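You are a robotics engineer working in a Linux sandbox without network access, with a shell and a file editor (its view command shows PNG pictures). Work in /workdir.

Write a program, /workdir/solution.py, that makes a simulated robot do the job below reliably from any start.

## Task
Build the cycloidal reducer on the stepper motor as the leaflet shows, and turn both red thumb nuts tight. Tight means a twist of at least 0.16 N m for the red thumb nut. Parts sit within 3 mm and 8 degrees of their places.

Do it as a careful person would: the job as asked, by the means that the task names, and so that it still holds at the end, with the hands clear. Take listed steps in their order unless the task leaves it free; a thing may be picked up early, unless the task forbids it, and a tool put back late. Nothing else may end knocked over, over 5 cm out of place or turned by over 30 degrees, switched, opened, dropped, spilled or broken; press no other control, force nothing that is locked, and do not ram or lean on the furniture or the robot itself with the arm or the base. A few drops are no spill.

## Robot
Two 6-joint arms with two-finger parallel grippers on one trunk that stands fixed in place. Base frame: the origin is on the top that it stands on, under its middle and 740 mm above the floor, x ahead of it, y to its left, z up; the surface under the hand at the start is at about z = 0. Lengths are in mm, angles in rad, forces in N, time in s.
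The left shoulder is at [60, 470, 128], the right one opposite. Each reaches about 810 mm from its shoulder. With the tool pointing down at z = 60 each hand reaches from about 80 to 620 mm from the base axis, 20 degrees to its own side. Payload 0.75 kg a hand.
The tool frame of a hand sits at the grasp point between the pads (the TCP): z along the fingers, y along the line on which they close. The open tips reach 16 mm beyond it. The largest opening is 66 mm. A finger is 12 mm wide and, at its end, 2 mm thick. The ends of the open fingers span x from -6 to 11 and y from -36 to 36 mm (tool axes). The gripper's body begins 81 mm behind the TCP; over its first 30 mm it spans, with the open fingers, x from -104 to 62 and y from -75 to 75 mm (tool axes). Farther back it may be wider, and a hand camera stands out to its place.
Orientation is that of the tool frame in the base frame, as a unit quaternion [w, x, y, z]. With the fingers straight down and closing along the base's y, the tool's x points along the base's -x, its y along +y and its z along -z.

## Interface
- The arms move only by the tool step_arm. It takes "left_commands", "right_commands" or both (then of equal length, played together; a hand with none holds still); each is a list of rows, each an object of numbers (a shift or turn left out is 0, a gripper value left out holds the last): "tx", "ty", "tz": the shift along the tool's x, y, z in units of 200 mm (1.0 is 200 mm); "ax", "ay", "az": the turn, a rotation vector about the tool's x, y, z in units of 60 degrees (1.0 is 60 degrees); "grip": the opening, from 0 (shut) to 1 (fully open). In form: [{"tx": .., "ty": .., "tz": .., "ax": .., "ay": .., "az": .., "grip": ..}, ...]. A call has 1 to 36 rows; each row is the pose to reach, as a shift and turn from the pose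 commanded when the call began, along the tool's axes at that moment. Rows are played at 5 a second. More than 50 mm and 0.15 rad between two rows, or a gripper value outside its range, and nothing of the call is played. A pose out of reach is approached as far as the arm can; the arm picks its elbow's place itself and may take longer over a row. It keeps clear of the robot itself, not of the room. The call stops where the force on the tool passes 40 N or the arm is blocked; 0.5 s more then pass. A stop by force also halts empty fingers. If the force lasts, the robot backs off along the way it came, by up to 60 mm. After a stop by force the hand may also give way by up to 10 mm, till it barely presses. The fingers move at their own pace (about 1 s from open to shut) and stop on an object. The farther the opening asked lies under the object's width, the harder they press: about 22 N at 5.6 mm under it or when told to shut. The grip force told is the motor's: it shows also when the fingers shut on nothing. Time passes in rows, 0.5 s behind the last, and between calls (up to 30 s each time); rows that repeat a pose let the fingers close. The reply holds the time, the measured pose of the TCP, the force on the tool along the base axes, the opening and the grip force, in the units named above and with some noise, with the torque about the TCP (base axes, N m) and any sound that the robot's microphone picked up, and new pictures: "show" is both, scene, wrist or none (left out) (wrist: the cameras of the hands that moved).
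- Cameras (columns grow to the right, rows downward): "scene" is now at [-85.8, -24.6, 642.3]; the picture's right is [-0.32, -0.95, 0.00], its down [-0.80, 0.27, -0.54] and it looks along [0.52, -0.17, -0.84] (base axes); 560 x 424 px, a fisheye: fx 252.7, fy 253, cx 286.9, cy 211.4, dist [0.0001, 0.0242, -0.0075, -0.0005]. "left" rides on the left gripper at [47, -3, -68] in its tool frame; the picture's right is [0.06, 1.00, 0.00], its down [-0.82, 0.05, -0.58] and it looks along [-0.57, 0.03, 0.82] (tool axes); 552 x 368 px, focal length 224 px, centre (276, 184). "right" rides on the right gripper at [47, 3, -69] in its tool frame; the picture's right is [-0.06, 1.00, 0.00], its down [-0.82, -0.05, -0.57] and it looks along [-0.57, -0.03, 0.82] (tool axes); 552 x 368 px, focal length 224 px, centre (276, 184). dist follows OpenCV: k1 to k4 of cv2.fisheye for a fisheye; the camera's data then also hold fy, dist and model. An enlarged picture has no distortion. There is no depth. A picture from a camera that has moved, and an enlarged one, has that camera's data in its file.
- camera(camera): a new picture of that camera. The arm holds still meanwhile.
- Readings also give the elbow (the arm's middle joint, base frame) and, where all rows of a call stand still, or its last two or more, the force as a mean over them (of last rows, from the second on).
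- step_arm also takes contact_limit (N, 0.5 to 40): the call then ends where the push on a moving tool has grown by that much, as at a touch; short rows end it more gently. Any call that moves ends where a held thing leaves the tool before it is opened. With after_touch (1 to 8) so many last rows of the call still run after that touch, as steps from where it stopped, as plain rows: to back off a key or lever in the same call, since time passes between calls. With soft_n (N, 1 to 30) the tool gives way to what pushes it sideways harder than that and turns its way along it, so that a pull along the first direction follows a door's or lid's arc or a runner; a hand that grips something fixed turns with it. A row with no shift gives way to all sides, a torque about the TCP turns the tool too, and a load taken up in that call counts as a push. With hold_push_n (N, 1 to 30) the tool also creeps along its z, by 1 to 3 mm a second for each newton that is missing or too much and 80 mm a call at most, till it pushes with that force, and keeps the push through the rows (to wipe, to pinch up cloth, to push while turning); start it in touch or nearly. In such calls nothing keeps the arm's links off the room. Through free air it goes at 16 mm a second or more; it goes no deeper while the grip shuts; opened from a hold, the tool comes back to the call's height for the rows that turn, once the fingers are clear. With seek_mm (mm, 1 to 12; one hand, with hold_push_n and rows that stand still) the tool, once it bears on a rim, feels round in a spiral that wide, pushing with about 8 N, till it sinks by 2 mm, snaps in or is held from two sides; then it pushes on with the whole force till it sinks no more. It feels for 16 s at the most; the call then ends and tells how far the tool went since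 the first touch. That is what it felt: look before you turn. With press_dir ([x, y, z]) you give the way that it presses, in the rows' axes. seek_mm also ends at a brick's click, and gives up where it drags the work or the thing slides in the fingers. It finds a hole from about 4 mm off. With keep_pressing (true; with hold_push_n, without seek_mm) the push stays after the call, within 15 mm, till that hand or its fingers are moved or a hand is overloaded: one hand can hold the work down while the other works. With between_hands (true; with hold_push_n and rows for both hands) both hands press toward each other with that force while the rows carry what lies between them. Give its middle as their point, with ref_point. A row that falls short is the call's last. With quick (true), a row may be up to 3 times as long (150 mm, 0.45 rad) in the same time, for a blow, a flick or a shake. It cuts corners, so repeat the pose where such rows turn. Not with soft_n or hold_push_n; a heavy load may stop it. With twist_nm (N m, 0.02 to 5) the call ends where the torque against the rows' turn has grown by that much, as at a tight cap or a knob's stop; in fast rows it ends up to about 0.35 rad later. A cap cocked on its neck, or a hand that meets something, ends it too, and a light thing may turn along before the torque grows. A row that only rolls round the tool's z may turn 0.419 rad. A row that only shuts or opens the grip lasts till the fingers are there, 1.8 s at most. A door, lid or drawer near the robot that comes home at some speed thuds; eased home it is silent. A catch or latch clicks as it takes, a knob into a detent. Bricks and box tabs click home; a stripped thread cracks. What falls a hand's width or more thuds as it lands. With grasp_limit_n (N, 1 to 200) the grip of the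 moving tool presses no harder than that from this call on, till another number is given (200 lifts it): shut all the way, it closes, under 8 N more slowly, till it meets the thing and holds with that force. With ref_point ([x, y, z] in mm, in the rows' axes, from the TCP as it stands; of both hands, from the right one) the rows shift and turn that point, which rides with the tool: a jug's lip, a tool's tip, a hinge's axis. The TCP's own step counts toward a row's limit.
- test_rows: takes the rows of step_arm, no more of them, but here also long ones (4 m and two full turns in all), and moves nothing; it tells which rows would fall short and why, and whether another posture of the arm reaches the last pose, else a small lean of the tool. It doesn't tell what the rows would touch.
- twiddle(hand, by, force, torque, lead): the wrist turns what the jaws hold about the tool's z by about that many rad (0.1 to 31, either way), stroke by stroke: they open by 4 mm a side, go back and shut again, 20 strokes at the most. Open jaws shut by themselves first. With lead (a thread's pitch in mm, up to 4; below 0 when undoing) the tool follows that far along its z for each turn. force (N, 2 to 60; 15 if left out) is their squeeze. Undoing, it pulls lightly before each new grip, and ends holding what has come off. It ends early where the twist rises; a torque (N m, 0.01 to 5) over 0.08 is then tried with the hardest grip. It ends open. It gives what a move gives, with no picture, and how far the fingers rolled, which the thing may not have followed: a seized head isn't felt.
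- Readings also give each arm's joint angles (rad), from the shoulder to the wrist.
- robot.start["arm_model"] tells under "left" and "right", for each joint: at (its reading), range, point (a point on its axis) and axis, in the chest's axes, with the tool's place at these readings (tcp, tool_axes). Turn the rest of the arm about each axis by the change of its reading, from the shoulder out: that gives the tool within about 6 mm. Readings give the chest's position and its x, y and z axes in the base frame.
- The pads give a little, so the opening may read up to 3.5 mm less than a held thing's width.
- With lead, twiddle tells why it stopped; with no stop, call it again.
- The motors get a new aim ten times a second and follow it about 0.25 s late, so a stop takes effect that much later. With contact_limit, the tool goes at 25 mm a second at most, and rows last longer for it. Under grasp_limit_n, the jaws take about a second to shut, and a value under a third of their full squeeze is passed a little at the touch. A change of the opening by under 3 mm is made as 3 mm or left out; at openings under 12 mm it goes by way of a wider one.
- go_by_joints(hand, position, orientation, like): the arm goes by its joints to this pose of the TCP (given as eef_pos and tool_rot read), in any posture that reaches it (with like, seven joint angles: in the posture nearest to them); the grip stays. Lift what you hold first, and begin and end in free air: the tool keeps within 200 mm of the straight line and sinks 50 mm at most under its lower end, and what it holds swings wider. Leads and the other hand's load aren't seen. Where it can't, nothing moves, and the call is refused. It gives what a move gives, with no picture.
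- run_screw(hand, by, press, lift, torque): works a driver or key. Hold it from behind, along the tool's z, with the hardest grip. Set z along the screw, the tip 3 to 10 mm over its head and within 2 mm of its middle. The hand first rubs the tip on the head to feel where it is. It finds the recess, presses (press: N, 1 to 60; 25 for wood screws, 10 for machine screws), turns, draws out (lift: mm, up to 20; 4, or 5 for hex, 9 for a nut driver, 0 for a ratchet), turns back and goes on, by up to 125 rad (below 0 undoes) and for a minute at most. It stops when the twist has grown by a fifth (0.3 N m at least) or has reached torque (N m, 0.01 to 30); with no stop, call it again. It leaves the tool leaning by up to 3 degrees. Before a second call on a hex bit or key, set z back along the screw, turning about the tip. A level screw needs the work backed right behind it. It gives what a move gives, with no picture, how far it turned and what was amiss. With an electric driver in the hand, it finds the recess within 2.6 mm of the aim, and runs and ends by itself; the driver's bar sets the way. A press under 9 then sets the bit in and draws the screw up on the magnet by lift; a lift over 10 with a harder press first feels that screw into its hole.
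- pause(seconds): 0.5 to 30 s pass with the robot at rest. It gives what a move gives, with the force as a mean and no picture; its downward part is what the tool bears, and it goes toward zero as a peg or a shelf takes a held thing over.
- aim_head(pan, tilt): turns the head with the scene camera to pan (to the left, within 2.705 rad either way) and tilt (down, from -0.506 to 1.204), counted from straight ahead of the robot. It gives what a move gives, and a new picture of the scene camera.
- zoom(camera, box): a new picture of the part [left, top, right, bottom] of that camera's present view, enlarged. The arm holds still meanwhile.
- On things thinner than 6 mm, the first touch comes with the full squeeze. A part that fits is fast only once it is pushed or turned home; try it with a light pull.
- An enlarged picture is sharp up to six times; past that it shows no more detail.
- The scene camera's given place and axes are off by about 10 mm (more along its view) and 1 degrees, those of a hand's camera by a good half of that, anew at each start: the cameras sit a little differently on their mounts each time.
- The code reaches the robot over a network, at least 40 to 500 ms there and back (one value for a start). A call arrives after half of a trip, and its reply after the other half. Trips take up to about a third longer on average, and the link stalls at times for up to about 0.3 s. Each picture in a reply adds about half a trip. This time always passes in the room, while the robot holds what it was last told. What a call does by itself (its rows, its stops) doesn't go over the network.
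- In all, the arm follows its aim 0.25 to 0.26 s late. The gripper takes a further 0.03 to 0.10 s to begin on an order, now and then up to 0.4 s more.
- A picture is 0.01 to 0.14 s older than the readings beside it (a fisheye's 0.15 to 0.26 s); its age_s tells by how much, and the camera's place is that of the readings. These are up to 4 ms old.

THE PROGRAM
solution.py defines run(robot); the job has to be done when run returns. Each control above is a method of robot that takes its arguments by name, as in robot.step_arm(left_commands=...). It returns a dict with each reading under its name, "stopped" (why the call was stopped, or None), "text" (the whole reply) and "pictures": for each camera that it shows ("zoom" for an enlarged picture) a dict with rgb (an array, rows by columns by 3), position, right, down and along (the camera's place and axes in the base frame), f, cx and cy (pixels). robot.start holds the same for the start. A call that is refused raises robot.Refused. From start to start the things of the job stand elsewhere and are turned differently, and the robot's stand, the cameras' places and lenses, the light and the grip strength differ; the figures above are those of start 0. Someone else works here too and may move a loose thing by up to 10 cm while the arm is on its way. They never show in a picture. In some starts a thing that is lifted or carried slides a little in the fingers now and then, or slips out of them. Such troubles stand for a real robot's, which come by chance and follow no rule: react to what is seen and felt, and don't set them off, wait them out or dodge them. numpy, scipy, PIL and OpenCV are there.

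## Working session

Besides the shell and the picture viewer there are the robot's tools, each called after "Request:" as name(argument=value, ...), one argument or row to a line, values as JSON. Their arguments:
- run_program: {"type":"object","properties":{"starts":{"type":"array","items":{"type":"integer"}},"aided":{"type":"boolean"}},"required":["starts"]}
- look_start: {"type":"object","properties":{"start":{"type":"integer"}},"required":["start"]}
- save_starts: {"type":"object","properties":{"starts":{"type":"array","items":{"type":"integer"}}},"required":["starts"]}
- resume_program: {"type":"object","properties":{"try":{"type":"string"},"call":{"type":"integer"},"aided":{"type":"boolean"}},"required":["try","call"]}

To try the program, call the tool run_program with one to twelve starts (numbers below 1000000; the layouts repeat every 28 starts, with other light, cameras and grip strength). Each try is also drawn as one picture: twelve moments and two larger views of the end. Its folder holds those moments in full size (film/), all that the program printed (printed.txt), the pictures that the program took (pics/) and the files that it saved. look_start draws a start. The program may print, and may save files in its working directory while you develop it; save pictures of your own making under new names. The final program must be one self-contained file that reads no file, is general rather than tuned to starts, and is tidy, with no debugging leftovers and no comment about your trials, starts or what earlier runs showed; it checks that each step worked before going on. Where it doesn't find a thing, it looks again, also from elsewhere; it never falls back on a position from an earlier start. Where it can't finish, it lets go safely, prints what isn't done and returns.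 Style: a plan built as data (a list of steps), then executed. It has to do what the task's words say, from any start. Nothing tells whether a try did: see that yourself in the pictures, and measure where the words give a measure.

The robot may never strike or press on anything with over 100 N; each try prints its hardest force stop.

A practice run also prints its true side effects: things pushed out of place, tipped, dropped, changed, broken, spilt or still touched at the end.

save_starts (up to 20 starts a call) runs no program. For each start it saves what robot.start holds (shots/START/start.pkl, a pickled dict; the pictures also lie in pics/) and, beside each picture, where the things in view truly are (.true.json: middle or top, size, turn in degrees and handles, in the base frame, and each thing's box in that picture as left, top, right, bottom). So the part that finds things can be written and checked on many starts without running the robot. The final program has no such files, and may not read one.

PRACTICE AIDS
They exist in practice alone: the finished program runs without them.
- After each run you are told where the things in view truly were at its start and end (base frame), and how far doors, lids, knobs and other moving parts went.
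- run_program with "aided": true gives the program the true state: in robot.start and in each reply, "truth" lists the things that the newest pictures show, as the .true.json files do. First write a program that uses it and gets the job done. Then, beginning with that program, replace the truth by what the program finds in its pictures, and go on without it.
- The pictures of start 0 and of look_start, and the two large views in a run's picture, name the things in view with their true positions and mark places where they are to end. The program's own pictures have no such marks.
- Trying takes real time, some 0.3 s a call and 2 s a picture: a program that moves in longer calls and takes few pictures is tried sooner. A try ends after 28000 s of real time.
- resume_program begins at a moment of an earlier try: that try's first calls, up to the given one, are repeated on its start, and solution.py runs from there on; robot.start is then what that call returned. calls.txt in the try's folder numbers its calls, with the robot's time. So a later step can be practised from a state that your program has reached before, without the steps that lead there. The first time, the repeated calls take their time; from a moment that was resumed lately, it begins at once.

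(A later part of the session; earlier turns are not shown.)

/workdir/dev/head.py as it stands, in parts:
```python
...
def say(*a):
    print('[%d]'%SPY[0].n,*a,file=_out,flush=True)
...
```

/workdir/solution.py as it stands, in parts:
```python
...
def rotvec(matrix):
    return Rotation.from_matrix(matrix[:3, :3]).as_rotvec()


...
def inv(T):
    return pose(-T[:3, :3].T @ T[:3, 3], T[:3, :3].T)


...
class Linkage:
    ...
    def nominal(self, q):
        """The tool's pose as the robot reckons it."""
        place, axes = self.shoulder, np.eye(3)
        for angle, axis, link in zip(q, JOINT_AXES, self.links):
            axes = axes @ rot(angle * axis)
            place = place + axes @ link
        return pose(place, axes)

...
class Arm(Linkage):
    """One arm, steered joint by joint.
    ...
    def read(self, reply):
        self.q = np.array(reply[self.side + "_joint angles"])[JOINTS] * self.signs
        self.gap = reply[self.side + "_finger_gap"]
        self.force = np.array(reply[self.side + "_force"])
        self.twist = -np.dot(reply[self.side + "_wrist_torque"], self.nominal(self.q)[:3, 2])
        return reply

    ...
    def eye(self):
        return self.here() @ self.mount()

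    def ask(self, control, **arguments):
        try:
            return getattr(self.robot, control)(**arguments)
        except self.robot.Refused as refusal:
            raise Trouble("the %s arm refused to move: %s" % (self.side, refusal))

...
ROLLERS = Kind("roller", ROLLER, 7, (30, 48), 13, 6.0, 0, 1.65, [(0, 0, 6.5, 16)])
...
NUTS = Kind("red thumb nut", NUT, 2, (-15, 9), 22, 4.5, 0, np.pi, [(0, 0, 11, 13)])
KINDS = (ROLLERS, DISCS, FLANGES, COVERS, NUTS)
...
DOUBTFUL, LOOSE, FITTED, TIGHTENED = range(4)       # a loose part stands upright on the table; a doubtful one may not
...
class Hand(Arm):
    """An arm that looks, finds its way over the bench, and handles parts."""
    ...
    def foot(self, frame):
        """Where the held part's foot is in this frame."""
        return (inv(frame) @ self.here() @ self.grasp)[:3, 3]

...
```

```bash
cd /workdir; cat src/g_job.py src/h_plan.py
```

```text
# ---------------------------------------------------------------- the job

MOST_ACTIONS, MOST_TROUBLES = 70, 7         # in all; in a row
TILTS = (0, 0.15, 0.3, 0.45, 1.57, 1.72, 1.87)      # left at the first four a part rights itself; at the others it lies
SHARED_PLACE = (180, 0)                     # on the table, where both hands reach


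class Job:
    """Carries out the steps of the plan with both hands."""

    def __init__(self, robot):
        self.robot, self.bench = robot, Bench()
        self.hands = [Hand(robot, side, self.bench) for side in ("left", "right")]
        self.head_error, self.troubles = None, 0

    def take_turn(self, hand):
        """Clears the way for one hand."""
        for other in self.hands:
            if other is not hand:
                other.park()

    def tile(self, view, centre, half):
        """An enlarged picture from the head of a square of the table; view is the head's present picture."""
        box = view.box(centre + grid((-half, half), (-half, half), [0]))
        tile = View(self.robot.zoom(camera="scene", box=box)["pictures"]["zoom"])
        tile.pose = view.pose @ inv(view.given) @ tile.given
        return tile

    def find_motor(self, view):
        """Finds the motor from the head, and corrects the head camera's pose by it; tells whether it was there."""
        camera, guess = inv(view.pose), pose((300, 0, PLATE_HEIGHT))
        shifts = grid(span(130, 3), span(180, 3), [0])
        guess = pose(shifts[view.scan(MOTOR, camera @ guess, shifts @ camera[:3, :3].T, blur=1.0).argmax()]) @ guess
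        tile = self.tile(view, guess[:3, 3] * (1, 1, 0), 130)
        fit = tile.search(MOTOR, inv(tile.pose) @ guess, far=(12, 12, 25), turns=span(0.2, 0.1),
                          spread=(10, 10, 10, 0.02, 0.02, 0.1))
        note('scene motor %.2f' % fit.share)
        if fit.share > 0.6:
            seen = tile.pose @ fit.T
            self.bench.motor = pose((*seen[:2, 3], PLATE_HEIGHT), (0, 0, heading(seen)))
            self.head_error = self.bench.motor @ inv(seen)
            view.pose = self.head_error @ view.given
        return fit.share > 0.6

    def lost(self, step):
        return self.bench.sheet is None

    def get_bearings(self, step):
        """Takes the hands out of the head's sight, finds the motor and the leaflet, and lists the parts."""
        for hand in self.hands:
            hand.jump(hand.posture(hand.rest)[0])
        for pan, tilt in ((0.0, 1.05), (0.2, 0.95), (-0.2, 1.15)):
            view = View(self.robot.aim_head(pan=pan, tilt=tilt)["pictures"]["scene"])
            if self.find_motor(view):
                self.bench.find_sheet(self.tile(view, (480, 0, 0), 330))
                return self.survey(view)
        raise Trouble("the motor is not in sight")

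    def survey(self, view):
        """Lists the parts off the motor anew from the head; those that it does not see are kept while some are missing."""
        bench = self.bench
        tiles = [self.tile(view, (260, y, 0), 230) for y in (170, -190)]
        if bench.border is None:
            bench.find_border(tiles[0])
        known = [part for part in bench.parts if part.stage <= LOOSE]
        bench.forget(*known)
        for tile in tiles:
            bench.notice(tile, 900)
        for part in bench.parts if self.troubles else ():
            if part.stage == LOOSE and not any(old.stage == LOOSE and part.near(old.kind, old.pose[:3, 3]) for old in known):
                part.stage = DOUBTFUL
        bench.notice_cover(tiles)
        for old in known:
            if old.kind in bench.missing() and not bench.knows(old.kind, old.pose[:3, 3]):
                bench.parts.append(old)
        note('parts', None, ' '.join('%s%s(%d,%d)' % (p.kind.name[:3], '?' * (not p.stage), *p.pose[:2, 3]) for p in bench.parts if p.stage <= LOOSE))

    def overlook(self, place):
        """Brings the nearer hand over this place, and returns it."""
        hand = self.hands[int(place[1] < 0)]
        self.take_turn(hand)
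        hand.overlook(np.array(place))
        return hand

    def muster(self, kind):
        """Looks with the hands at the doubtful parts of this kind, and then everywhere till none is missing."""
        doubtful, (x, y) = self.bench.having(kind, DOUBTFUL), self.bench.motor[:2, 3]
        self.bench.forget(*doubtful)
        for place in ([part.pose[:2, 3] for part in doubtful] * 2 + [(x, y), (x + 90, y + 30), (x + 90, y - 30), (x, y)]
                      + [(px, side * py) for px, py in ((200, 60), (400, 220), (200, 250)) for side in (1, -1)]):
            with suppress(Trouble):
                if kind in self.bench.missing():
                    self.overlook(place).seek(kind)

    def untaught(self, step):
        return [hand for hand in self.hands if not hand.taught]

    def teach(self, step):
        """Lets one hand learn its errors from its fingertips and from four sights of the motor."""
        hand, motor = self.untaught(step)[0], self.bench.motor[:3, 3] * (1, 1, 0)
        self.take_turn(hand)
        hand.forget()
        outward = unit(motor - hand.shoulder * (1, 1, 0))
        doubts, fingers_seen = [8.0, 10.0, 14.0, 35.0], hand.sight_fingers()
        for turn, height, back in ((0, 215, 0), (1.4, 185, 30), (-1.4, 185, 30), (0, 160, 0),
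                                   (0.7, 200, 15), (-0.7, 200, 15), (2.1, 185, 30), (-2.1, 185, 30)):
            hand.travel(downward(motor - back * outward + height * UP, azimuth(outward) + turn))
            fingers_seen = fingers_seen or hand.sight_fingers()
            view = hand.look()
            with suppress(Trouble):
                hand.sight_motor(view, doubts[-1])
                doubts.pop()
                self.bench.notice(view, 200)
            if not doubts:
                break
        hand.taught = fingers_seen and not doubts
        if not hand.taught:
            raise Trouble("the %s hand cannot tell where it is" % hand.side)

    def grips(self, hand, part, lean=0.0):
        """The yaws at which the hand can take a part, with their merits; repeated trouble shuffles those."""
        kind, body = part.kind, hand_points(part.kind.width + PICK_SLACK)
        for yaw in np.unique(wrap(kind.square(part.pose, np.arange(24) * TURN / 24)).round(4)):
            T = clasp(kind, part.pose, yaw, lean)
            if not (hand.reaches(T) and hand.reaches(raised(T, 45)) and off_table(T)):
                continue
            room = self.bench.room(carry(T, body), part)
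            if room > 2 and clearance(carry(inv(part.pose) @ T, body), kind.bulk) > 0:
                sight = np.linspace(carry(part.pose, (0, 0, kind.height)), carry(raised(T, 20), hand.mount()[:3, 3]), 8)
                headroom = self.bench.room(carry(T, body[body[:, 2] < -80]), part)
                yield (min(room, 12) + min(self.bench.room(sight, part), 10) / 2 + min(headroom, 50) / 10 - 25 * abs(lean)
                       - abs(hand.posture(T)[0][5]) + CHANCE.normal(0, 2 * max(self.troubles - 1, 0)), yaw)

    def stance(self, hand, part, grasp, goal, period):
        """The best of the poses like goal in which the hand can leave the part, with its merit."""
        kind, best = part.kind, (None, None)
        body = hand_points(kind.width + RELEASE_SLACK)
        for turn in np.arange(0, TURN - 0.01, period or TURN / 24):
            T = goal @ spin(turn) @ inv(grasp)
            if not (hand.reaches(pose(6 * unit((T[:3, 3] - hand.shoulder) * (1, 1, 0))) @ raised(T, 50)) and hand.reaches(T)):
                continue
            room = self.bench.room(carry(T, body[body[:, 2] < TIP_REACH - 2]), part)
            if goal[2, 3] < PLATE_HEIGHT / 2:
                room = min(room, self.bench.room(carry(goal @ spin(turn), kind.points), part) - 10)
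            aside = np.linalg.norm((carry(T, hand.mount()[:3, 3]) - self.bench.motor[:3, 3])[:2])
            merit = min(room, 6) - aside / 15 - max(0, abs(hand.posture(T)[0][5]) - 2.2) * 8
            if kind is NUTS:
                merit -= 3 * max(hand.posture(T)[0][5] + 1, 0)
            if room > 1.5 and (best[0] is None or merit > best[0]):
                best = (merit, goal @ spin(turn))
        return best

    def deliveries(self, parts, goals):
        """The ways to bring one of these parts straight to the motor: merit, hand, part, yaw and goal.

        What only one hand can reach has more merit.
        """
        def alone(hand, T):
            return not any(other.reaches(raised(clasp(kind, T, 0), 45)) for other in self.hands if other is not hand)

        kind = parts[0].kind
        for hand in self.hands:
            ends = None
            for part in parts:
                for merit, yaw in self.grips(hand, part):
                    if kind.period or ends is None:
                        grasp = inv(clasp(kind, part.pose, yaw)) @ part.pose
                        ends = [(self.stance(hand, part, grasp, goal, kind.period)[0], goal) for goal in goals]
                        ends = [(worth + 8 * alone(hand, goal), goal) for worth, goal in ends if worth is not None]
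                    for worth, goal in ends:
                        yield merit + worth + 12 * alone(hand, part.pose), hand, part, yaw, goal

    def free_spots(self, part):
        """Places on the table with room for the part, the roomy ones between the arms first."""
        places = grid(np.arange(120, 400, 12), span(276, 12), [0])
        rooms = np.array([self.bench.room(place[None], part) for place in places]) - part.kind.radius
        merits = (np.minimum(rooms, 40) - abs(places[:, 1]) / 10 - places[:, 0] / 30
                  - np.maximum(190 - np.hypot(*places[:, :2].T), 0) / 3)
        return [pose(places[index]) for index in np.argsort(-merits) if rooms[index] > 12]

    def berths(self, hand, part, grasp, spots, tilt):
        """The poses in which the hand can leave a part on these spots, tipped by tilt so that the hand leans less."""
        tip = part.kind.resting(pose(turn=tilt * unit(np.cross(UP, grasp[2, :3]))))
        for spot in spots if off_table(tip @ inv(grasp)) else ():
            T = self.stance(hand, part, grasp @ inv(tip), spot, 0)[1]
            if T is not None:
                yield T @ tip

    def put_aside(self, hand, wishes=()):
        """Leaves the held part as upright as can be, on the first of these spots that suits or on any free one."""
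        spots = [*wishes, *self.free_spots(hand.part)]
        hand.set_down(list(islice((T for tilt in TILTS for T in self.berths(hand, hand.part, hand.grasp, spots, tilt)), 5)))

    def shift(self, part, suits=lambda moved: True, tilt=0.0):
        """Moves a part to a free spot that suits; tells whether there was a way."""
        spots = self.free_spots(part)
        grips = [(merit, hand, yaw, lean) for hand in self.hands for lean in span(0.75, 0.15)
                 for merit, yaw in sorted(self.grips(hand, part, lean))[-2:]]
        for _, hand, yaw, lean in sorted(grips, key=lambda grip: -grip[0]):
            start = part.pose
            for T in self.berths(hand, part, inv(clasp(part.kind, start, yaw, lean)) @ start, spots, tilt):
                part.pose = T
                found, part.pose = suits(part), start
                if found:
                    note('relay', hand, part.kind.name, part.pose[:2, 3], yaw, lean, T[:2, 3], tilt)
                    self.take_turn(hand)
                    hand.pick(part, yaw, lean)
                    self.put_aside(hand, [pose(T[:3, 3] * (1, 1, 0))])
                    return True
        return False

    def relay(self, parts, goals):
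        """Moves one of these parts to where a hand can bring it straight to the motor, or else makes room there."""
        def remoteness(part):
            return np.linalg.norm(part.pose[:2, 3] - SHARED_PLACE)

        others = [part for part in self.bench.parts if part.stage == LOOSE and part not in parts and remoteness(part) < 160]
        if not (any(self.shift(part, lambda moved: any(self.deliveries([moved], goals))) for part in parts)
                or any(self.shift(part, lambda moved: remoteness(moved) > 180) for part in sorted(others, key=remoteness))):
            raise Trouble("no %s can be reached" % parts[0].kind.name)

    def retrieve(self, part, goals):
        """Accepts a fallen part that sits at one of the goals; any other is put on the table, upright or more nearly so."""
        period = part.kind.period or 1e-3
        for goal in goals:
            off = inv(goal) @ part.pose
            if np.hypot(*off[:2, 3]) < 5 and off[2, 3] < 6 and slant(off) < 0.25:
                goal = inv(self.bench.motor) @ goal @ spin(period * round(heading(off) / period))
                with suppress(Trouble):
                    return self.accept(self.overlook(part.pose[:2, 3]), part, goal)
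        if not any(self.shift(part, tilt=tilt) for tilt in TILTS):
            raise Trouble("the fallen %s cannot be picked up" % part.kind.name)

    def accept(self, hand, part, goal):
        """Counts a part as fitted once the hand has seen it at pose goal on the motor."""
        lies = hand.confirm(part, goal, 2.2)
        note('radial', hand, '%.2f' % (np.hypot(*lies[:2, 3]) - np.hypot(*goal[:2, 3])))
        part.off = pose((*carry(lies, (0, 0, part.kind.height))[:2], goal[2, 3]), (0, 0, heading(lies))) @ inv(goal)
        part.pose, part.stage = self.bench.motor @ goal, FITTED

    def vacant(self, step):
        """The poses of this step on the motor at which it is not done yet."""
        if self.bench.motor is None:
            return step.places
        taken = [part.pose[:2, 3] for part in self.bench.parts if part.stage >= step.stage and part.kind is step.kind]
        goals = [self.bench.motor @ place for place in step.places]
        return [goal for goal in goals if all(np.linalg.norm(goal[:2, 3] - place) > 10 for place in taken)]

    def fit(self, step):
        """Brings one part of this step to its place."""
        motor, kind, goals = self.bench.motor, step.kind, self.vacant(step)
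        self.muster(kind)
        fallen, parts = self.bench.having(kind, DOUBTFUL), self.bench.having(kind, LOOSE)
        if fallen:
            return self.retrieve(fallen[0], goals)
        if not parts:
            raise Trouble("no %s is to be seen" % kind.name)
        choice = max(self.deliveries(parts, goals), key=lambda option: option[0], default=None)
        if choice is None:
            return self.relay(parts, goals)
        _, hand, part, yaw, goal = choice
        note('choice', hand, kind.name, part.pose[:2, 3], yaw)
        self.take_turn(hand)
        hand.pick(part, yaw, 0.0)
        goal = self.stance(hand, part, hand.grasp, goal, kind.period)[1]
        if goal is None:
            raise Trouble("the %s sits badly in the %s hand" % (kind.name, hand.side))
        goal = inv(motor) @ goal
        offs = {other.kind: other.off for other in self.bench.parts if other.stage > LOOSE}
        gates = [offs.get(guide, np.eye(4)) @ raised(goal, height - goal[2, 3]) for height, guide in step.gates]
        seen = hand.seat(goal, gates, step.outward)
        if kind is NUTS:
            part.stage = FITTED
            hand.stroke((seen @ goal)[:3, 3], 0)
        hand.release()
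        part.pose, part.stage = motor @ goal, DOUBTFUL
        self.accept(hand, part, goal)

    def tighten(self, step):
        """Turns one of the nuts on the studs down to its place, and tight."""
        motor, options = self.bench.motor, []
        for hand in self.hands:
            for goal in self.vacant(step):
                nut = min(self.bench.parts, key=lambda part: np.linalg.norm(part.pose[:3, 3] - goal[:3, 3]))
                T = self.stance(hand, nut, NUT_GRASP, raised(goal, 7), 0)[1]
                if T is not None:
                    options.append((np.linalg.norm(T[:3, 3] - hand.shoulder), hand, nut, inv(motor) @ goal, T))
        if not options:
            raise Trouble("no hand reaches the nut")
        _, hand, nut, goal, T = min(options, key=lambda option: option[0])
        note('choice', hand, 'turn')
        self.take_turn(hand)
        hand.opening = NUTS.width + RELEASE_SLACK
        for height, far in ((28, 6.0), (12, 5.0)):
            hand.travel(raised(T, height) @ inv(NUT_GRASP))
            seen, lies = hand.inspect(nut, raised(goal, 3.5), far)
        if lies is None or np.linalg.norm(lies[:2, 3] - goal[:2, 3]) > 2:
            nut.stage = DOUBTFUL
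            raise Trouble("the nut is not on its stud")
        hand.part = nut
        twist = hand.run_down(carry(seen, (*goal[:2, 3], lies[2, 3])), (seen @ goal)[2, 3])
        note('tight', hand, twist)
        hand.release()
        nut.pose = motor @ goal
        hand.confirm(nut, goal, 1.0)
        if twist < TIGHT:
            raise Trouble("the nut took only %.2f N m" % twist)
        nut.stage = TIGHTENED

    def let_go(self):
        """Empties and parks both hands."""
        for hand in sorted(self.hands, key=lambda hand: hand.here()[2, 3]):
            hand.regain_step()
            if hand.part and hand.part.stage > LOOSE:
                hand.part = None
            elif not hand.holds():
                self.bench.forget(hand.part)
                hand.part = None
            if not hand.part and hand.opening == 0:
                hand.grip(hand.gap + RELEASE_SLACK)
            if hand.here()[2, 3] < 150:
                hand.glide(raised(hand.here(), min(150 - hand.here()[2, 3], 45)), learn=False)
            if hand.part:
                self.put_aside(hand)
            hand.park()

    def recover(self):
        """Clears the hands away and looks where the parts are now."""
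        if self.bench.sheet is not None:
            self.let_go()
            view = View(self.robot.camera(camera="scene")["pictures"]["scene"])
            view.pose = self.head_error @ view.given
            self.survey(view)
            note('world')

    def carry_out(self, plan):
        """Works on the first step that is not done, till all are or there is too much trouble; returns those left."""
        for _ in range(MOST_ACTIONS):
            step = next((step for step in plan if step.left(self, step)), None)
            if step is None or self.troubles == MOST_TROUBLES:
                break
            try:
                if self.troubles:
                    self.recover()
                note('CHECKPOINT', self)
                step.action(self, step)
                self.troubles = 0
            except Trouble as trouble:
                note('TROUBLE', None, trouble)
                print("Trouble while trying to %s: %s." % (step.text, trouble))
                self.troubles += 1
        for _ in range(3 if self.bench.sheet is not None else 0):
            with suppress(Trouble):
                self.let_go()
        return [step for step in plan if step.left(self, step)]


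# ---------------------------------------------------------------- the plan

# A step's action is repeated while something is left of it.  It brings parts of one kind to a stage, at these places
# on the motor.  gates: the heights of a part's foot at which it meets a guide, each with the kind of part that the
# guide belongs to; outward: how far a part with play is pushed away from the shaft.
Step = namedtuple("Step", "text action left kind stage places gates outward", defaults=[None, None, (), (), 0.0])

PLAN = [
    Step("find the motor, the leaflet and the parts", Job.get_bearings, Job.lost),
    Step("let both hands learn where they truly are", Job.teach, Job.untaught),
    Step("slide the seven rollers onto the pins", Job.fit, Job.vacant, ROLLERS, FITTED,
         [pose((*pin, 0)) for pin in PINS], [(PIN_TOP, None)], 1.5),
    Step("set the lobed disc on the cam", Job.fit, Job.vacant, DISCS, FITTED,
         [pose((CAM_OFFSET, 0, 0), (0, 0, TURN / 12))], [(SHAFT_TOP, None), (CAM_TOP, None), (16, None)]),
    Step("set the output flange's pins into the disc", Job.fit, Job.vacant, FLANGES, FITTED,
         [pose((0, 0, 3), (0, 0, TURN / 12))], [(17, None), (9.8, DISCS)]),
    Step("lay the cover over the flange and the studs", Job.fit, Job.vacant, COVERS, FITTED,
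         [pose((0, 0, 26))], [(50, FLANGES), (46, FLANGES), (STUD_TOP, None)]),
    Step("start both red thumb nuts on the studs", Job.fit, Job.vacant, NUTS, FITTED,
         [pose((*post, STUD_TOP - 1.4)) for post in POSTS], [(STUD_TOP, None)]),
    Step("turn both red thumb nuts tight", Job.tighten, Job.vacant, NUTS, TIGHTENED,
         [pose((*post, 30)) for post in POSTS]),
]


def run(robot):
    left = Job(robot).carry_out(PLAN)
    for step in left:
        print("Not done: %s." % step.text)
    if not left:
        print("The reducer is built, and both nuts are tight.")
```

```bash
cd /workdir; cat dev/head.py dev/x5.py dev/x8.py dev/ed.py dev/st.py build.py
```

```text
import pickle, time
np.set_printoptions(precision=2,suppress=True,linewidth=200)
LOG=[]; SPY=[None]; FITS=[]; _out=open('log.txt','w')
def say(*a):
    print('[%d]'%SPY[0].n,*a,file=_out,flush=True)
def truth(shape):
    names=[k.name for k in KINDS if k.shape is shape and k.period]
    if shape is MOTOR: names=['lobed disc','output flange']
    return ' '.join('T:%s%d/%d'%(t['name'][0],t['yaw'],t['tilt']) for t in (LOG[-1][2].get('truth') or []) if t['name'] in names and (shape is not MOTOR or t['centre'][2]>60))
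STATES={}
def checkpoint(job,k):
    b=job.bench
    STATES[k]=(SPY[0].n,pickle.dumps(dict(motor=b.motor,sheet=b.sheet,border=b.border,head=job.head_error,parts=[(KINDS.index(p.kind),p.pose,p.stage,p.off) for p in b.parts],
        hands=[{n:v for n,v in h.__dict__.items() if n not in('robot','bench','part')} for h in job.hands])))
    say('CHECKPOINT',k); pickle.dump(STATES,open('states.pkl','wb'))
def restore(job,blob):
    d=pickle.loads(blob); b=job.bench; b.motor,b.sheet,b.border,job.head_error=d['motor'],d['sheet'],d['border'],d['head']
    for k,T,f,*o in d['parts']: p=Part(KINDS[k],T); p.stage=int(f); p.off=o[0] if o else np.eye(4); b.parts.append(p)
    for h,v in zip(job.hands,d['hands']): h.__dict__.update(v); h.taught=True
def note(tag,hand=None,*a):
    if tag=='CHECKPOINT': return checkpoint(hand,sum(max(p.stage-1,0) for p in hand.bench.parts)) if all(h.taught for h in hand.hands) else 0
    if tag=='world':
        T={(t['name'],)+tuple(int(v) for v in t['centre'])+(t.get('tilt'),) for l in LOG[-3:] for t in (l[2].get('truth') or []) if t['name'] in [k.name for k in KINDS]}
        return say('world',' '.join('%s(%d,%d,%d/%s)'%(t[0][:3],*t[1:]) for t in sorted(T)))
    if a and isinstance(a[0],Fit):
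        f=a[0]; s='%.2f %d'%(f.share,f.hits)
        if len(a)>1:
            view,shape,T=a[1:4]; d=vector(inv(T)@view.pose@f.T); s+=' f%d d %s %s sd %s'%(view.f,d[:3],np.degrees(d[3:]),np.sqrt(np.diag(f.covariance))[:3])
            FITS.append(dict(n=SPY[0].n,tag=tag,side=hand.side,pic=view.picture,pose=view.pose,T=f.T,prior=T,shape=[k for k,v in globals().items() if v is shape][0],tool=hand.here(),gap=hand.gap,q=hand.q,blockers=[(b if isinstance(b,Hull) else [k for k,v in globals().items() if v is b][0],B,m) and (b.planes if isinstance(b,Hull) else [k for k,v in globals().items() if v is b][0],B,m) for b,B,m in getattr(view,'blockers',[])]))
            if tag=='load': g=inv(hand.here())@view.pose@f.T; s+=' in-hand %s axis %s'%(g[:3,3],np.degrees(g[:2,2]))
        say(hand.side[0],tag,s,truth(a[2]) if len(a)>1 else '')
    elif hand is not None: say(hand.side[0],tag,*a,'F',hand.force,'gap',hand.gap)
    else: say(tag,*a)
_search=View.search
def _s(self,shape,T,blockers=(),**k):
    self.blockers=blockers; return _search(self,shape,T,blockers,**k)
View.search=_s
class Spy:
    def __init__(s,robot):
        s._r=robot; s.start=robot.start; s.Refused=robot.Refused; s.n=0; LOG.append(('start',{},robot.start)); SPY[0]=s
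    def __getattr__(s,name):
        def call(**kw):
            r=getattr(s._r,name)(**kw); s.n+=1; LOG.append((name,kw,{k:v for k,v in r.items() if k!='pictures'}))
            for p in r.get('pictures',{}).values(): p['call']=s.n
            if r.get('stopped'): say('%s STOPPED: %s'%(name,r['stopped']))
            extra=[l for l in r.get('text','').split('\n') if l and not l.startswith(('t:','stops so far','left','right','chest','head'))]
            if extra and name not in('camera','zoom','aim_head'): say(name,'TEXT',' | '.join(extra)[:400])
            return r
        return call
def save():
    pickle.dump((FITS,LOG),open('log.pkl','wb'))
_run=run; _init=Job.__init__
def print(*a,**k):
    import builtins
    if k or not str(a[0]).startswith('Trouble'): builtins.print(*a,**k)
def run(robot):
    robot=Spy(robot)
    if 'RESUME' in globals():
        robot.start=pickle.loads(RESUME[2])
        def init(s,r): _init(s,r); restore(s,RESUME[1])
        Job.__init__=init
    try: _run(robot)
    except Exception:
        import traceback; print(traceback.format_exc()[-400:])
    save()
def run(robot):
    robot=Spy(robot); job=Job(robot); job.carry_out(PLAN[:2]); b=job.bench; rng=np.random.default_rng(1); SHOTS=[]
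    def tr(kind,near):
        return min((t for t in LOG[-1][2]['truth'] if t['name']==kind.name),key=lambda t:np.linalg.norm(np.array(t['centre'])[:2]-near[:2]),default=None)
    try:
        for i,part in enumerate(list(b.parts)):
            kind=part.kind
            picks=[(job.pick_merit(h,part,yaw,0),h,yaw) for h in job.hands for yaw in kind.square(part.pose,np.arange(24)*TURN/24)]
            picks=[p for p in picks if p[0] is not None]
            if not picks: continue
            _,hand,yaw=max(picks,key=lambda p:p[0])
            try:
                job.take_turn(hand); hand.pick(part,yaw,0.0)
                h=(40,110,80)[i%3]; spot,T=next((s,T) for s in job.free_spots(part) for T in [job.stance(hand,part,hand.grasp,s,0)[1]] if T is not None)
                d=ring(20,7)[i%7]; hand.travel(pose((*-d,h))@T@inv(hand.grasp))
                hand.opening=kind.width+8; hand.part=None
                hand.follow([hand.posture(pose((*2*d,0))@hand.here())[0]],22.0); r=robot.pause(seconds=1.5); part.pose=spot; hand.park(); robot.camera(camera='scene')
                t=tr(kind,spot[:3,3]); print(kind.name,h,spot[:2,3],t and (np.array(t['centre'])-spot[:3,3],t['tilt']))
                part.pose=pose((*t['centre'][:2],0))
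                for k in range(2):
                    hand.travel(downward((*t['centre'][:2],kind.height+55),np.arctan2(t['centre'][1]-hand.shoulder[1],t['centre'][0]-hand.shoulder[0])+1.6*k-0.8))
                    v=hand.look(); tt=tr(kind,part.pose[:3,3]); z=View(robot.zoom(camera=hand.side,box=v.box(np.array(t['centre'])+grid(*[(-kind.radius-6,kind.radius+6)]*3),1.5))['pictures']['zoom']); z.pose=v.pose@inv(v.given)@z.given
                    SHOTS.append(dict(kind=kind.name,truth=tt,pic=v.picture,pose=v.pose,zpic=z.picture,zpose=z.pose,tool=hand.here(),gap=hand.gap))
            except Trouble as e: print(kind.name,e); job.let_go()
        job.let_go(); v=View(robot.camera(camera='scene')['pictures']['scene']); v.pose=job.head_error@v.given; job.survey(v); note('world')
    except Exception:
        import traceback; print(traceback.format_exc()[-400:])
    pickle.dump(SHOTS,open('shots.pkl','wb')); save()
def sub(p,a,b,n=1):
    s=open(p).read(); assert s.count(a)>=1,(p,a); open(p,'w').write(s.replace(a,b) if n==0 else s.replace(a,b,n))
def cut(p,a,b,new):
    s=open(p).read(); i=s.index(a); j=s.index(b,i) if b else len(s); open(p,'w').write(s[:i]+new+s[j:])
A,B,C,D,E,F,G=['/workdir/src/%s.py'%n for n in 'a_geom b_shapes c_vision d_arm e_bench f_hand g_job'.split()]
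# st.py RUN : compact statistics per start
import sys,glob,re,pickle,numpy as np
for d in sorted(glob.glob('/workdir/runs/%03d_*'%int(sys.argv[1])),key=lambda d:int(d.split('start')[1])):
    L=open(d+'/log.txt').read().split('\n'); out=[]; low={}
    for l in L:
        w=l.split()
        if len(w)<3: continue
        if w[2]=='choice': out.append(' '+w[1]+w[3][:3]+':')
        elif w[2]=='relay': out.append(' ~')
        elif w[2]=='gate': out.append('_')
        elif w[2]=='feel': out[-1]=w[3]
        elif w[2]=='seat': out.append('.')
        elif w[2]=='tight': out.append('T%.2f'%float(w[3]))
        elif w[1]=='TROUBLE': out.append(' !!')
        elif w[2] in('motor','part','load','check','fingers'):
            try: low.setdefault(w[2],[]).append(float(w[3]))
            except ValueError: pass
    try:
        LOG=pickle.load(open(d+'/log.pkl','rb'))[1]; g=[np.percentile([r[2].get(s+'_grasp_force',0) for r in LOG],97) for s in('left','right')]
    except Exception: g=[0,0]
    print(d.split('/')[-1],''.join(out),'| grip %.0f %.0f'%tuple(g),' '.join('%s%.2f'%(k[0],min(v)) for k,v in low.items()))
import glob,sys,re
t=''.join(open(f).read() for f in sorted(glob.glob('src/*.py')))
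if len(sys.argv)==1: t=re.sub(r'(?m)^ *note\(.*\n','',t)
for f in sys.argv[1:]: t+=open(f).read()
open('solution.py','w').write(t.rstrip('\n')+'\n')
compile(t,'solution.py','exec')
```

```bash
cd /workdir; python3 build.py dev/head.py dev/x5.py
```

```text
(no output)
```

Request:
run_program(
  starts=[37],
  aided=true,
)

```text
start 37: the program ran to its end; ended at 1405 s after 961 calls; force stops 0; side effects: none; picture: runs/034_start37/film.png
truly, at the start (base frame, mm): roller middle [315.0, 163.0, 8.0], turned 89.0 degrees; roller middle [392.0, 150.0, 8.0], turned 25.0 degrees; roller middle [323.0, 280.0, 8.0], turned -32.0 degrees; roller middle [398.0, -7.0, 8.0], turned -94.0 degrees; lobed disc middle [181.0, -67.0, 10.0], turned 9.0 degrees; output flange middle [80.0, -216.0, 24.0], turned 2.0 degrees; cover middle [369.0, -215.0, 8.0], turned 49.0 degrees; red thumb nut middle [296.0, -326.0, 7.0], turned -19.0 degrees; red thumb nut middle [173.0, 2.0, 7.0], turned 78.0 degrees; leaflet middle [566.0, 53.0, 133.0], turned -89.0 degrees; brass thumb nut middle [265.0, 375.0, 7.0], turned 90.0 degrees; brass thumb nut middle [205.0, 375.0, 7.0], turned 90.0 degrees; toothed rack middle [271.0, 475.0, 16.0], turned 86.0 degrees; cover plate middle [355.0, 475.0, 9.0], turned -2.0 degrees; toothed rack middle [195.0, 474.0, 16.0], turned -87.0 degrees
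truly, at the end (base frame, mm): roller middle [304.0, -10.0, 68.0], turned 160.0 degrees; roller middle [246.0, 3.0, 68.0], turned -41.0 degrees; roller middle [272.0, -17.0, 68.0], turned 81.0 degrees; roller middle [304.0, 50.0, 68.0], turned 84.0 degrees; roller middle [271.0, 57.0, 68.0], turned 58.0 degrees; roller middle [318.0, 20.0, 68.0], turned -53.0 degrees; roller middle [246.0, 36.0, 68.0], turned 6.0 degrees; lobed disc middle [283.0, 21.0, 70.0], turned -60.0 degrees; output flange middle [280.0, 20.0, 87.0], turned 61.0 degrees; cover middle [280.0, 20.0, 94.0], turned 90.0 degrees; red thumb nut middle [280.0, -36.0, 97.0], turned 105.0 degrees; red thumb nut middle [280.0, 76.0, 97.0], turned -116.0 degrees; brass thumb nut middle [265.0, 375.0, 7.0], turned 90.0 degrees; toothed rack middle [271.0, 475.0, 16.0], turned 86.0 degrees; cover plate middle [355.0, 475.0, 9.0], turned -2.0 degrees; brass thumb nut middle [205.0, 375.0, 7.0], turned 90.0 degrees
The reducer is built, and both nuts are tight.
```

```bash
cd /workdir; python3 dev/st.py 34; grep -nE "TROUBLE|STOPPED|TEXT|found|madeout|relay|parts|world|fallen|down" runs/034_start37/log.txt | cut -c1-260 | head -60
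```

```text
034_start37  lrol:0. lrol:1. rrol:0. rrol:1. lrol:1. lrol:2. lrol:1. rlob:11_.10_. ~ rout:10. rcov:03.0_0. rred:0. lred:0. ltur:T0.23 rtur:T0.24 | grip 22 22 m0.70 f1.00 p0.72 l0.71 c0.66
2:[7] parts rol(310,276) rol(379,146) rol(302,160) rol(384,-9) rol(161,146) rol(183,85) red(161,0) rol(164,-153) lob(165,-68) out(65,-216) red(283,-328) cov(354,-216)
198:[283] r relay output flange [  65.52 -216.35] 1.1781 -0.15 [168. -96.] 0.0 F [ -5.3 -11.6  -2.5] gap 34.2
208:[307] r down [-0.03 -0.18 -0.72] 0.0 F [-0.1  1.4  6.9] gap 21.7
```

```bash
cd /workdir; ls -la --time-style=full-iso runs/034_start37 | head -20; ls -la --time-style=full-iso runs/033_start37 runs/033_start28| head -30; head -5 runs/034_start37/calls.txt; tail -3 runs/034_start37/calls.txt; uptime; df -h /workdir | tail -1
```

```text
total 120280
drwxr-xr-x  4 agent agent      4096 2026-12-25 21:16:02.484239383 +0000 .
drwxr-xr-x 79 agent agent      4096 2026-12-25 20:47:26.648176671 +0000 ..
-rw-r--r--  1 agent agent     19639 1970-01-01 00:00:00.000000000 +0000 calls.txt
drwxr-xr-x  2 agent agent      4096 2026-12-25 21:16:02.168239372 +0000 film
-rw-r--r--  1 agent agent   1134327 1970-01-01 00:00:00.000000000 +0000 film.png
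-rw-r--r--  1 agent agent 121622547 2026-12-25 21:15:01.640237160 +0000 log.pkl
-rw-r--r--  1 agent agent     54988 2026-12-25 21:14:58.092237030 +0000 log.txt
drwxr-xr-x  2 agent agent     20480 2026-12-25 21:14:57.926469957 +0000 pics
-rw-r--r--  1 agent agent        47 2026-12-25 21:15:01.472237154 +0000 printed.txt
-rw-r--r--  1 agent agent     94360 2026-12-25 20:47:26.654426591 +0000 solution.py
-rw-r--r--  1 agent agent    185464 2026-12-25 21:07:02.696441013 +0000 states.pkl
runs/033_start28:
total 108880
drwxr-xr-x  4 agent agent      4096 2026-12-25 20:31:11.572141033 +0000 .
drwxr-xr-x 79 agent agent      4096 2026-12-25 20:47:26.648176671 +0000 ..
-rw-r--r--  1 agent agent     16685 1970-01-01 00:00:00.000000000 +0000 calls.txt
drwxr-xr-x  2 agent agent      4096 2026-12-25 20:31:11.516141031 +0000 film
-rw-r--r--  1 agent agent   1110853 1970-01-01 00:00:00.000000000 +0000 film.png
-rw-r--r--  1 agent agent 109987603 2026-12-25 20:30:41.264139925 +0000 log.pkl
-rw-r--r--  1 agent agent     46871 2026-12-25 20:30:37.796139798 +0000 log.txt
drwxr-xr-x  2 agent agent     20480 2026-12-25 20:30:37.569612387 +0000 pics
-rw-r--r--  1 agent agent        47 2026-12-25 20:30:41.188139922 +0000 printed.txt
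-rw-r--r--  1 agent agent     84936 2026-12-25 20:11:47.098999208 +0000 solution.py
-rw-r--r--  1 agent agent    185464 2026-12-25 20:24:02.960125367 +0000 states.pkl

runs/033_start37:
total 116292
drwxr-xr-x  4 agent agent      4096 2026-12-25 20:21:27.656119691 +0000 .
drwxr-xr-x 79 agent agent      4096 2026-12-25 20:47:26.648176671 +0000 ..
-rw-r--r--  1 agent agent     10146 1970-01-01 00:00:00.000000000 +0000 calls.txt
drwxr-xr-x  2 agent agent      4096 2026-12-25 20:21:27.600119689 +0000 film
-rw-r--r--  1 agent agent   1133015 1970-01-01 00:00:00.000000000 +0000 film.png
-rw-r--r--  1 agent agent 117607592 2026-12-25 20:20:58.000118607 +0000 log.pkl
-rw-r--r--  1 agent agent     33171 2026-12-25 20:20:53.924118458 +0000 log.txt
drwxr-xr-x  2 agent agent     20480 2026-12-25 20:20:53.840316220 +0000 pics
-rw-r--r--  1 agent agent        92 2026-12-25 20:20:57.844118602 +0000 printed.txt
-rw-r--r--  1 agent agent     84936 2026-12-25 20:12:05.488755002 +0000 solution.py
-rw-r--r--  1 agent agent    158883 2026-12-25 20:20:49.472985280 +0000 states.pkl
1 1.5 s go_by_joints
2 2.9 s go_by_joints
3 4.3 s aim_head
4 4.8 s zoom
5 5.2 s zoom
959 1399.4 s zoom
960 1400.8 s step_arm
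961 1404.6 s step_arm
 21:16:27 up  6:04,  0 users,  load average: 0.20, 0.09, 0.12
/dev/vda        252G  6.7G   75G   9% /
```

```bash
cd /workdir; grep -nE "TROUBLE|STOPPED|TEXT|parts|world" runs/033_start37/log.txt | cut -c1-330 | head -30; grep -l "left the tool" runs/*/log.txt
```

```text
2:[7] parts rol(310,276) rol(379,146) rol(302,160) rol(384,-9) rol(161,146) rol(183,85) red(161,0) rol(164,-153) lob(165,-68) out(65,-216) red(283,-328) cov(354,-216)
101:[161] step_arm STOPPED: stopped in row 10 (left hand): the held thing left the tool; the commanded pose is now the measured one
102:[161] step_arm TEXT heard: thud | stopped in row 10 (left hand): the held thing left the tool; the commanded pose is now the measured one
103:[161] TROUBLE the left arm was held up on its way
104:[168] parts rol(386,125) rol(302,160) rol(183,85) red(161,0) lob(165,-68) out(65,-216) red(283,-328) cov(354,-216)
105:[168] world cov(369,-215,8/0) lob(181,-67,10/0) out(80,-216,24/0) red(173,2,7/0) red(296,-326,7/0) rol(195,88,8/0) rol(246,37,68/0) rol(271,57,68/0) rol(304,50,68/0) rol(315,163,8/0) rol(319,20,68/0) rol(399,129,8/180)
173:[265] step_arm STOPPED: stopped in row 3 (right hand): the held thing left the tool; the commanded pose is now the measured one
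174:[265] step_arm TEXT stopped in row 3 (right hand): the held thing left the tool; the commanded pose is now the measured one
175:[265] TROUBLE the right arm was held up on its way
176:[272] parts red(161,0) lob(170,-64) out(65,-216) red(283,-328) cov(354,-216)
177:[272] world cov(369,-215,8/0) lob(185,-63,10/0) out(80,-216,24/0) red(173,2,7/0) red(296,-326,7/0) rol(246,3,68/180) rol(246,37,68/0) rol(271,57,68/0) rol(272,-17,68/0) rol(304,-10,68/0) rol(304,50,68/0) rol(319,20,68/0)
334:[478] step_arm STOPPED: stopped in row 2 (left hand): the held thing left the tool; the commanded pose is now the measured one
335:[478] step_arm TEXT stopped in row 2 (left hand): the held thing left the tool; the commanded pose is now the measured one
336:[478] TROUBLE the left arm was held up on its way
337:[484] parts red(332,89)
338:[484] world cov(280,21,94/0) lob(283,20,70/0) out(280,21,87/0) red(280,-36,103/0) red(280,76,103/0) rol(246,3,68/180) rol(246,37,68/0) rol(271,57,68/0) rol(272,-17,68/0) rol(304,-10,68/0) rol(304,50,68/0) rol(319,20,68/0)
342:[486] TROUBLE the red thumb nut is not where it was
343:[491] parts red(332,89)
344:[491] world cov(280,21,94/0) lob(283,20,70/0) out(280,21,87/0) red(280,-36,103/0) red(280,76,103/0) rol(246,3,68/180) rol(246,37,68/0) rol(271,57,68/0) rol(272,-17,68/0) rol(304,-10,68/0) rol(304,50,68/0) rol(319,20,68/0)
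348:[493] TROUBLE the red thumb nut is not where it was
349:[498] parts red(332,89)
350:[498] world cov(280,21,94/0) lob(283,20,70/0) out(280,21,87/0) red(280,-36,103/0) red(280,76,103/0) rol(246,3,68/180) rol(246,37,68/0) rol(271,57,68/0) rol(272,-17,68/0) rol(304,-10,68/0) rol(304,50,68/0) rol(319,20,68/0)
354:[500] TROUBLE the red thumb nut is not where it was
355:[505] parts red(332,89)
356:[505] world cov(280,21,94/0) lob(283,20,70/0) out(280,21,87/0) red(280,-36,103/0) red(280,76,103/0) rol(246,3,68/180) rol(246,37,68/0) rol(271,57,68/0) rol(272,-17,68/0) rol(304,-10,68/0) rol(304,50,68/0) rol(319,20,68/0)
360:[507] TROUBLE the red thumb nut is not where it was
361:[512] parts red(332,89)
362:[512] world cov(280,21,94/0) lob(283,20,70/0) out(280,21,87/0) red(280,-36,103/0) red(280,76,103/0) rol(246,3,68/180) rol(246,37,68/0) rol(271,57,68/0) rol(272,-17,68/0) rol(304,-10,68/0) rol(304,50,68/0) rol(319,20,68/0)
366:[514] TROUBLE the red thumb nut is not where it was
367:[519] parts red(332,89)
runs/023_start9/log.txt
runs/033_start37/log.txt
```

```bash
cd /workdir; cat dev/t23.py; python3 dev/t23.py 33 | cut -c1-200 | head -40; python3 dev/t23.py 34 | cut -c1-200 | head
```

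```text
import sys,glob,re,numpy as np
np.set_printoptions(precision=1,suppress=True,linewidth=200)
num=lambda s:np.array([float(v) for v in s.split()])
S={}
for r in sys.argv[1:]:
  for d in sorted(glob.glob('/workdir/runs/%03d_*'%int(r))):
    kind=None; last=None
    for l in open(d+'/log.txt'):
        w=l.split()
        if len(w)<3: continue
        br=[num(x) for x in re.findall(r'\[([-\d. ]+)\]',l[l.index(' '):])]
        if w[2] in('choice','relay'): kind=w[3][:3]; last=None; first=True
        elif w[2]=='part': pz=br[0][2]
        elif w[2]=='grasp': g=br[0]
        elif w[2]=='load':
            ih,ax=br[3],br[4]
            if first: S.setdefault(kind,[]).append((pz,ih[2]-g[2],ih[0]-g[0],ih[2],ih[0])); first=False
            elif last is not None and (np.linalg.norm(ih-last[0])>1.6 or np.linalg.norm(ax-last[1])>3) and prev not in('feel',): print(d[-11:],w[0],kind,'slide',ih-last[0],ax-last[1],w[3])
            last=(ih,ax)
        if w[2]!='motor': prev=w[2]
for k,v in S.items():
    v=np.array(v); a=np.polyfit(v[:,0],v[:,1],1)
    print(k,len(v),'partz %.1f+-%.1f loaddz %.1f+-%.1f fit %.2f %.2f res %.2f'%(v[:,0].mean(),v[:,0].std(),v[:,1].mean(),v[:,1].std(),*a,np.std(v[:,1]-np.polyval(a,v[:,0]))),'z %.1f..%.1f x %.1f..%.1f'%(v[:,3].min(),v[:,3].max(),v[:,4].min(),v[:,4].max()))
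033_start28 [307] cov slide [-0.8 -0.1  6.2] [-0.3  0.5] 0.85
033_start28 [327] cov slide [ 0.5 -0.   4.3] [-2.8  0.3] 0.90
033_start28 [380] red slide [ 0.5 -0.  -1.7] [0.2 0.3] 0.91
033_start30 [346] red slide [-4.7 -0.5 -0.9] [ 2.1 -0.8] 0.90
033_start31 [406] red slide [-0.1  0.   2.2] [-0.7  0.4] 0.90
033_start37 [297] lob slide [0.3 0.  5.3] [-1.6  0. ] 0.88
033_start37 [405] cov slide [ 0.5 -0.   3.8] [-0.4  0.1] 0.89
033_start37 [471] red slide [ 0.6 -0.1  4.2] [-0.3  0.6] 0.94
033_start37 [476] red slide [0.1 0.  3.9] [-0.1 -0.3] 0.89
rol 78 partz -0.2+-0.9 loaddz 0.3+-0.5 fit 0.14 0.31 res 0.53 z 18.7..25.9 x 0.4..4.5
lob 12 partz -0.8+-0.8 loaddz 0.2+-0.4 fit 0.03 0.22 res 0.38 z 27.6..29.7 x 0.2..3.6
out 13 partz -0.6+-0.8 loaddz 0.0+-0.5 fit -0.15 -0.08 res 0.53 z 46.6..51.9 x -7.5..3.9
cov 14 partz 0.4+-1.0 loaddz -0.1+-0.3 fit -0.00 -0.12 res 0.26 z 20.9..27.7 x 0.0..12.5
red 29 partz -0.8+-0.7 loaddz 0.3+-0.6 fit 0.22 0.50 res 0.56 z 18.3..21.6 x 0.3..4.1
034_start37 [194] rol slide [-0.  -0.7  5.9] [0.9 2.5] 0.71
034_start37 [266] lob slide [-1.4 -0.1 -0.3] [5.6 0.5] 0.81
rol 7 partz -0.1+-0.6 loaddz 0.0+-0.5 fit 0.22 0.01 res 0.46 z 20.1..23.8 x 1.1..4.2
lob 1 partz -0.4+-0.0 loaddz 0.1+-0.0 fit -0.13 0.05 res 0.00 z 28.3..28.3 x 2.5..2.5
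out 2 partz -0.3+-0.3 loaddz -0.1+-0.1 fit -0.23 -0.18 res 0.00 z 47.7..49.7 x -3.6..1.5
cov 1 partz 0.8+-0.0 loaddz 0.1+-0.0 fit 0.04 0.03 res 0.00 z 22.9..22.9 x 2.0..2.0
red 2 partz -0.9+-0.4 loaddz -0.0+-0.1 fit 0.26 0.20 res 0.00 z 20.3..21.4 x 0.8..2.2/workdir/dev/t23.py:22: RankWarning: Polyfit may be poorly conditioned
  v=np.array(v); a=np.polyfit(v[:,0],v[:,1],1)
/workdir/dev/t23.py:22: RankWarning: Polyfit may be poorly conditioned
  v=np.array(v); a=np.polyfit(v[:,0],v[:,1],1)
```

```bash
cd /workdir; cat > dev/x9.py <<'EOF'
_run=run
DROP=dict(left=None,count=0,rng=None,kinds={})
_pick=Hand.pick; _play=Arm.play
def pick(self,part,yaw,lean):
    DROP['left']=None
    _pick(self,part,yaw,lean)
    rng=DROP['rng']; k=part.kind; n=DROP['kinds'].get(k.name,0)
    if part.stage==LOOSE and not lean and n<(2 if k in (ROLLERS,NUTS) else 1) and rng.random()<PROB[KINDS.index(k)]:
        DROP['left']=int(rng.integers(2,42))
def play(self,aims):
    if DROP['left'] is None or self.part is None or self.opening!=0 or self.part.stage!=LOOSE: return _play(self,aims)
    if DROP['left']>=len(aims): DROP['left']-=len(aims); return _play(self,aims)
    k=DROP['left']; DROP['left']=None; aims=list(aims); aims=(aims+aims[-1:]*3)[:k+3]
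    rows,start=[],inv(self.nominal(self.aim))
    for i,aim in enumerate(aims):
        step=start@self.nominal(aim)
        rows.append(dict(zip(("tx","ty","tz","ax","ay","az","grip"),map(float,[*step[:3,3]/200,*rotvec(step)/(np.pi/3),(self.part.kind.width+5)/66*(i>=k)]))))
    self.read(self.ask('step_arm',**{self.side+'_commands':rows})); self.aim=np.array(aims[-1])
    DROP['kinds'][self.part.kind.name]=DROP['kinds'].get(self.part.kind.name,0)+1
    say('DROP',self.part.kind.name,self.foot(np.eye(4)),'motor',self.bench.motor[:2,3])
    _play(self,[self.aim]*2); self.in_step=False
Hand.pick=pick; Arm.play=play
PROB=(0.3,0.4,0.4,0.3,0.6)
def run(robot):
    DROP['rng']=np.random.default_rng(int(abs(robot.start['left_eef_pos'][0])*1000+abs(robot.start['right_eef_pos'][1])*10))
    _run(robot)
EOF
python3 - <<'EOF'
s=open('/workdir/dev/x9.py').read()
EOF
python3 build.py dev/head.py dev/x5.py dev/x9.py; grep -n "_run=" solution.py
```

```text
1783:_run=run; _init=Job.__init__
1797:_run=run
```

```bash
cd /workdir; sed -i 's/_run=run/_run9=run/; s/    _run(robot)/    _run9(robot)/' dev/x9.py; python3 build.py dev/head.py dev/x5.py dev/x9.py
```

```text
(no output)
```

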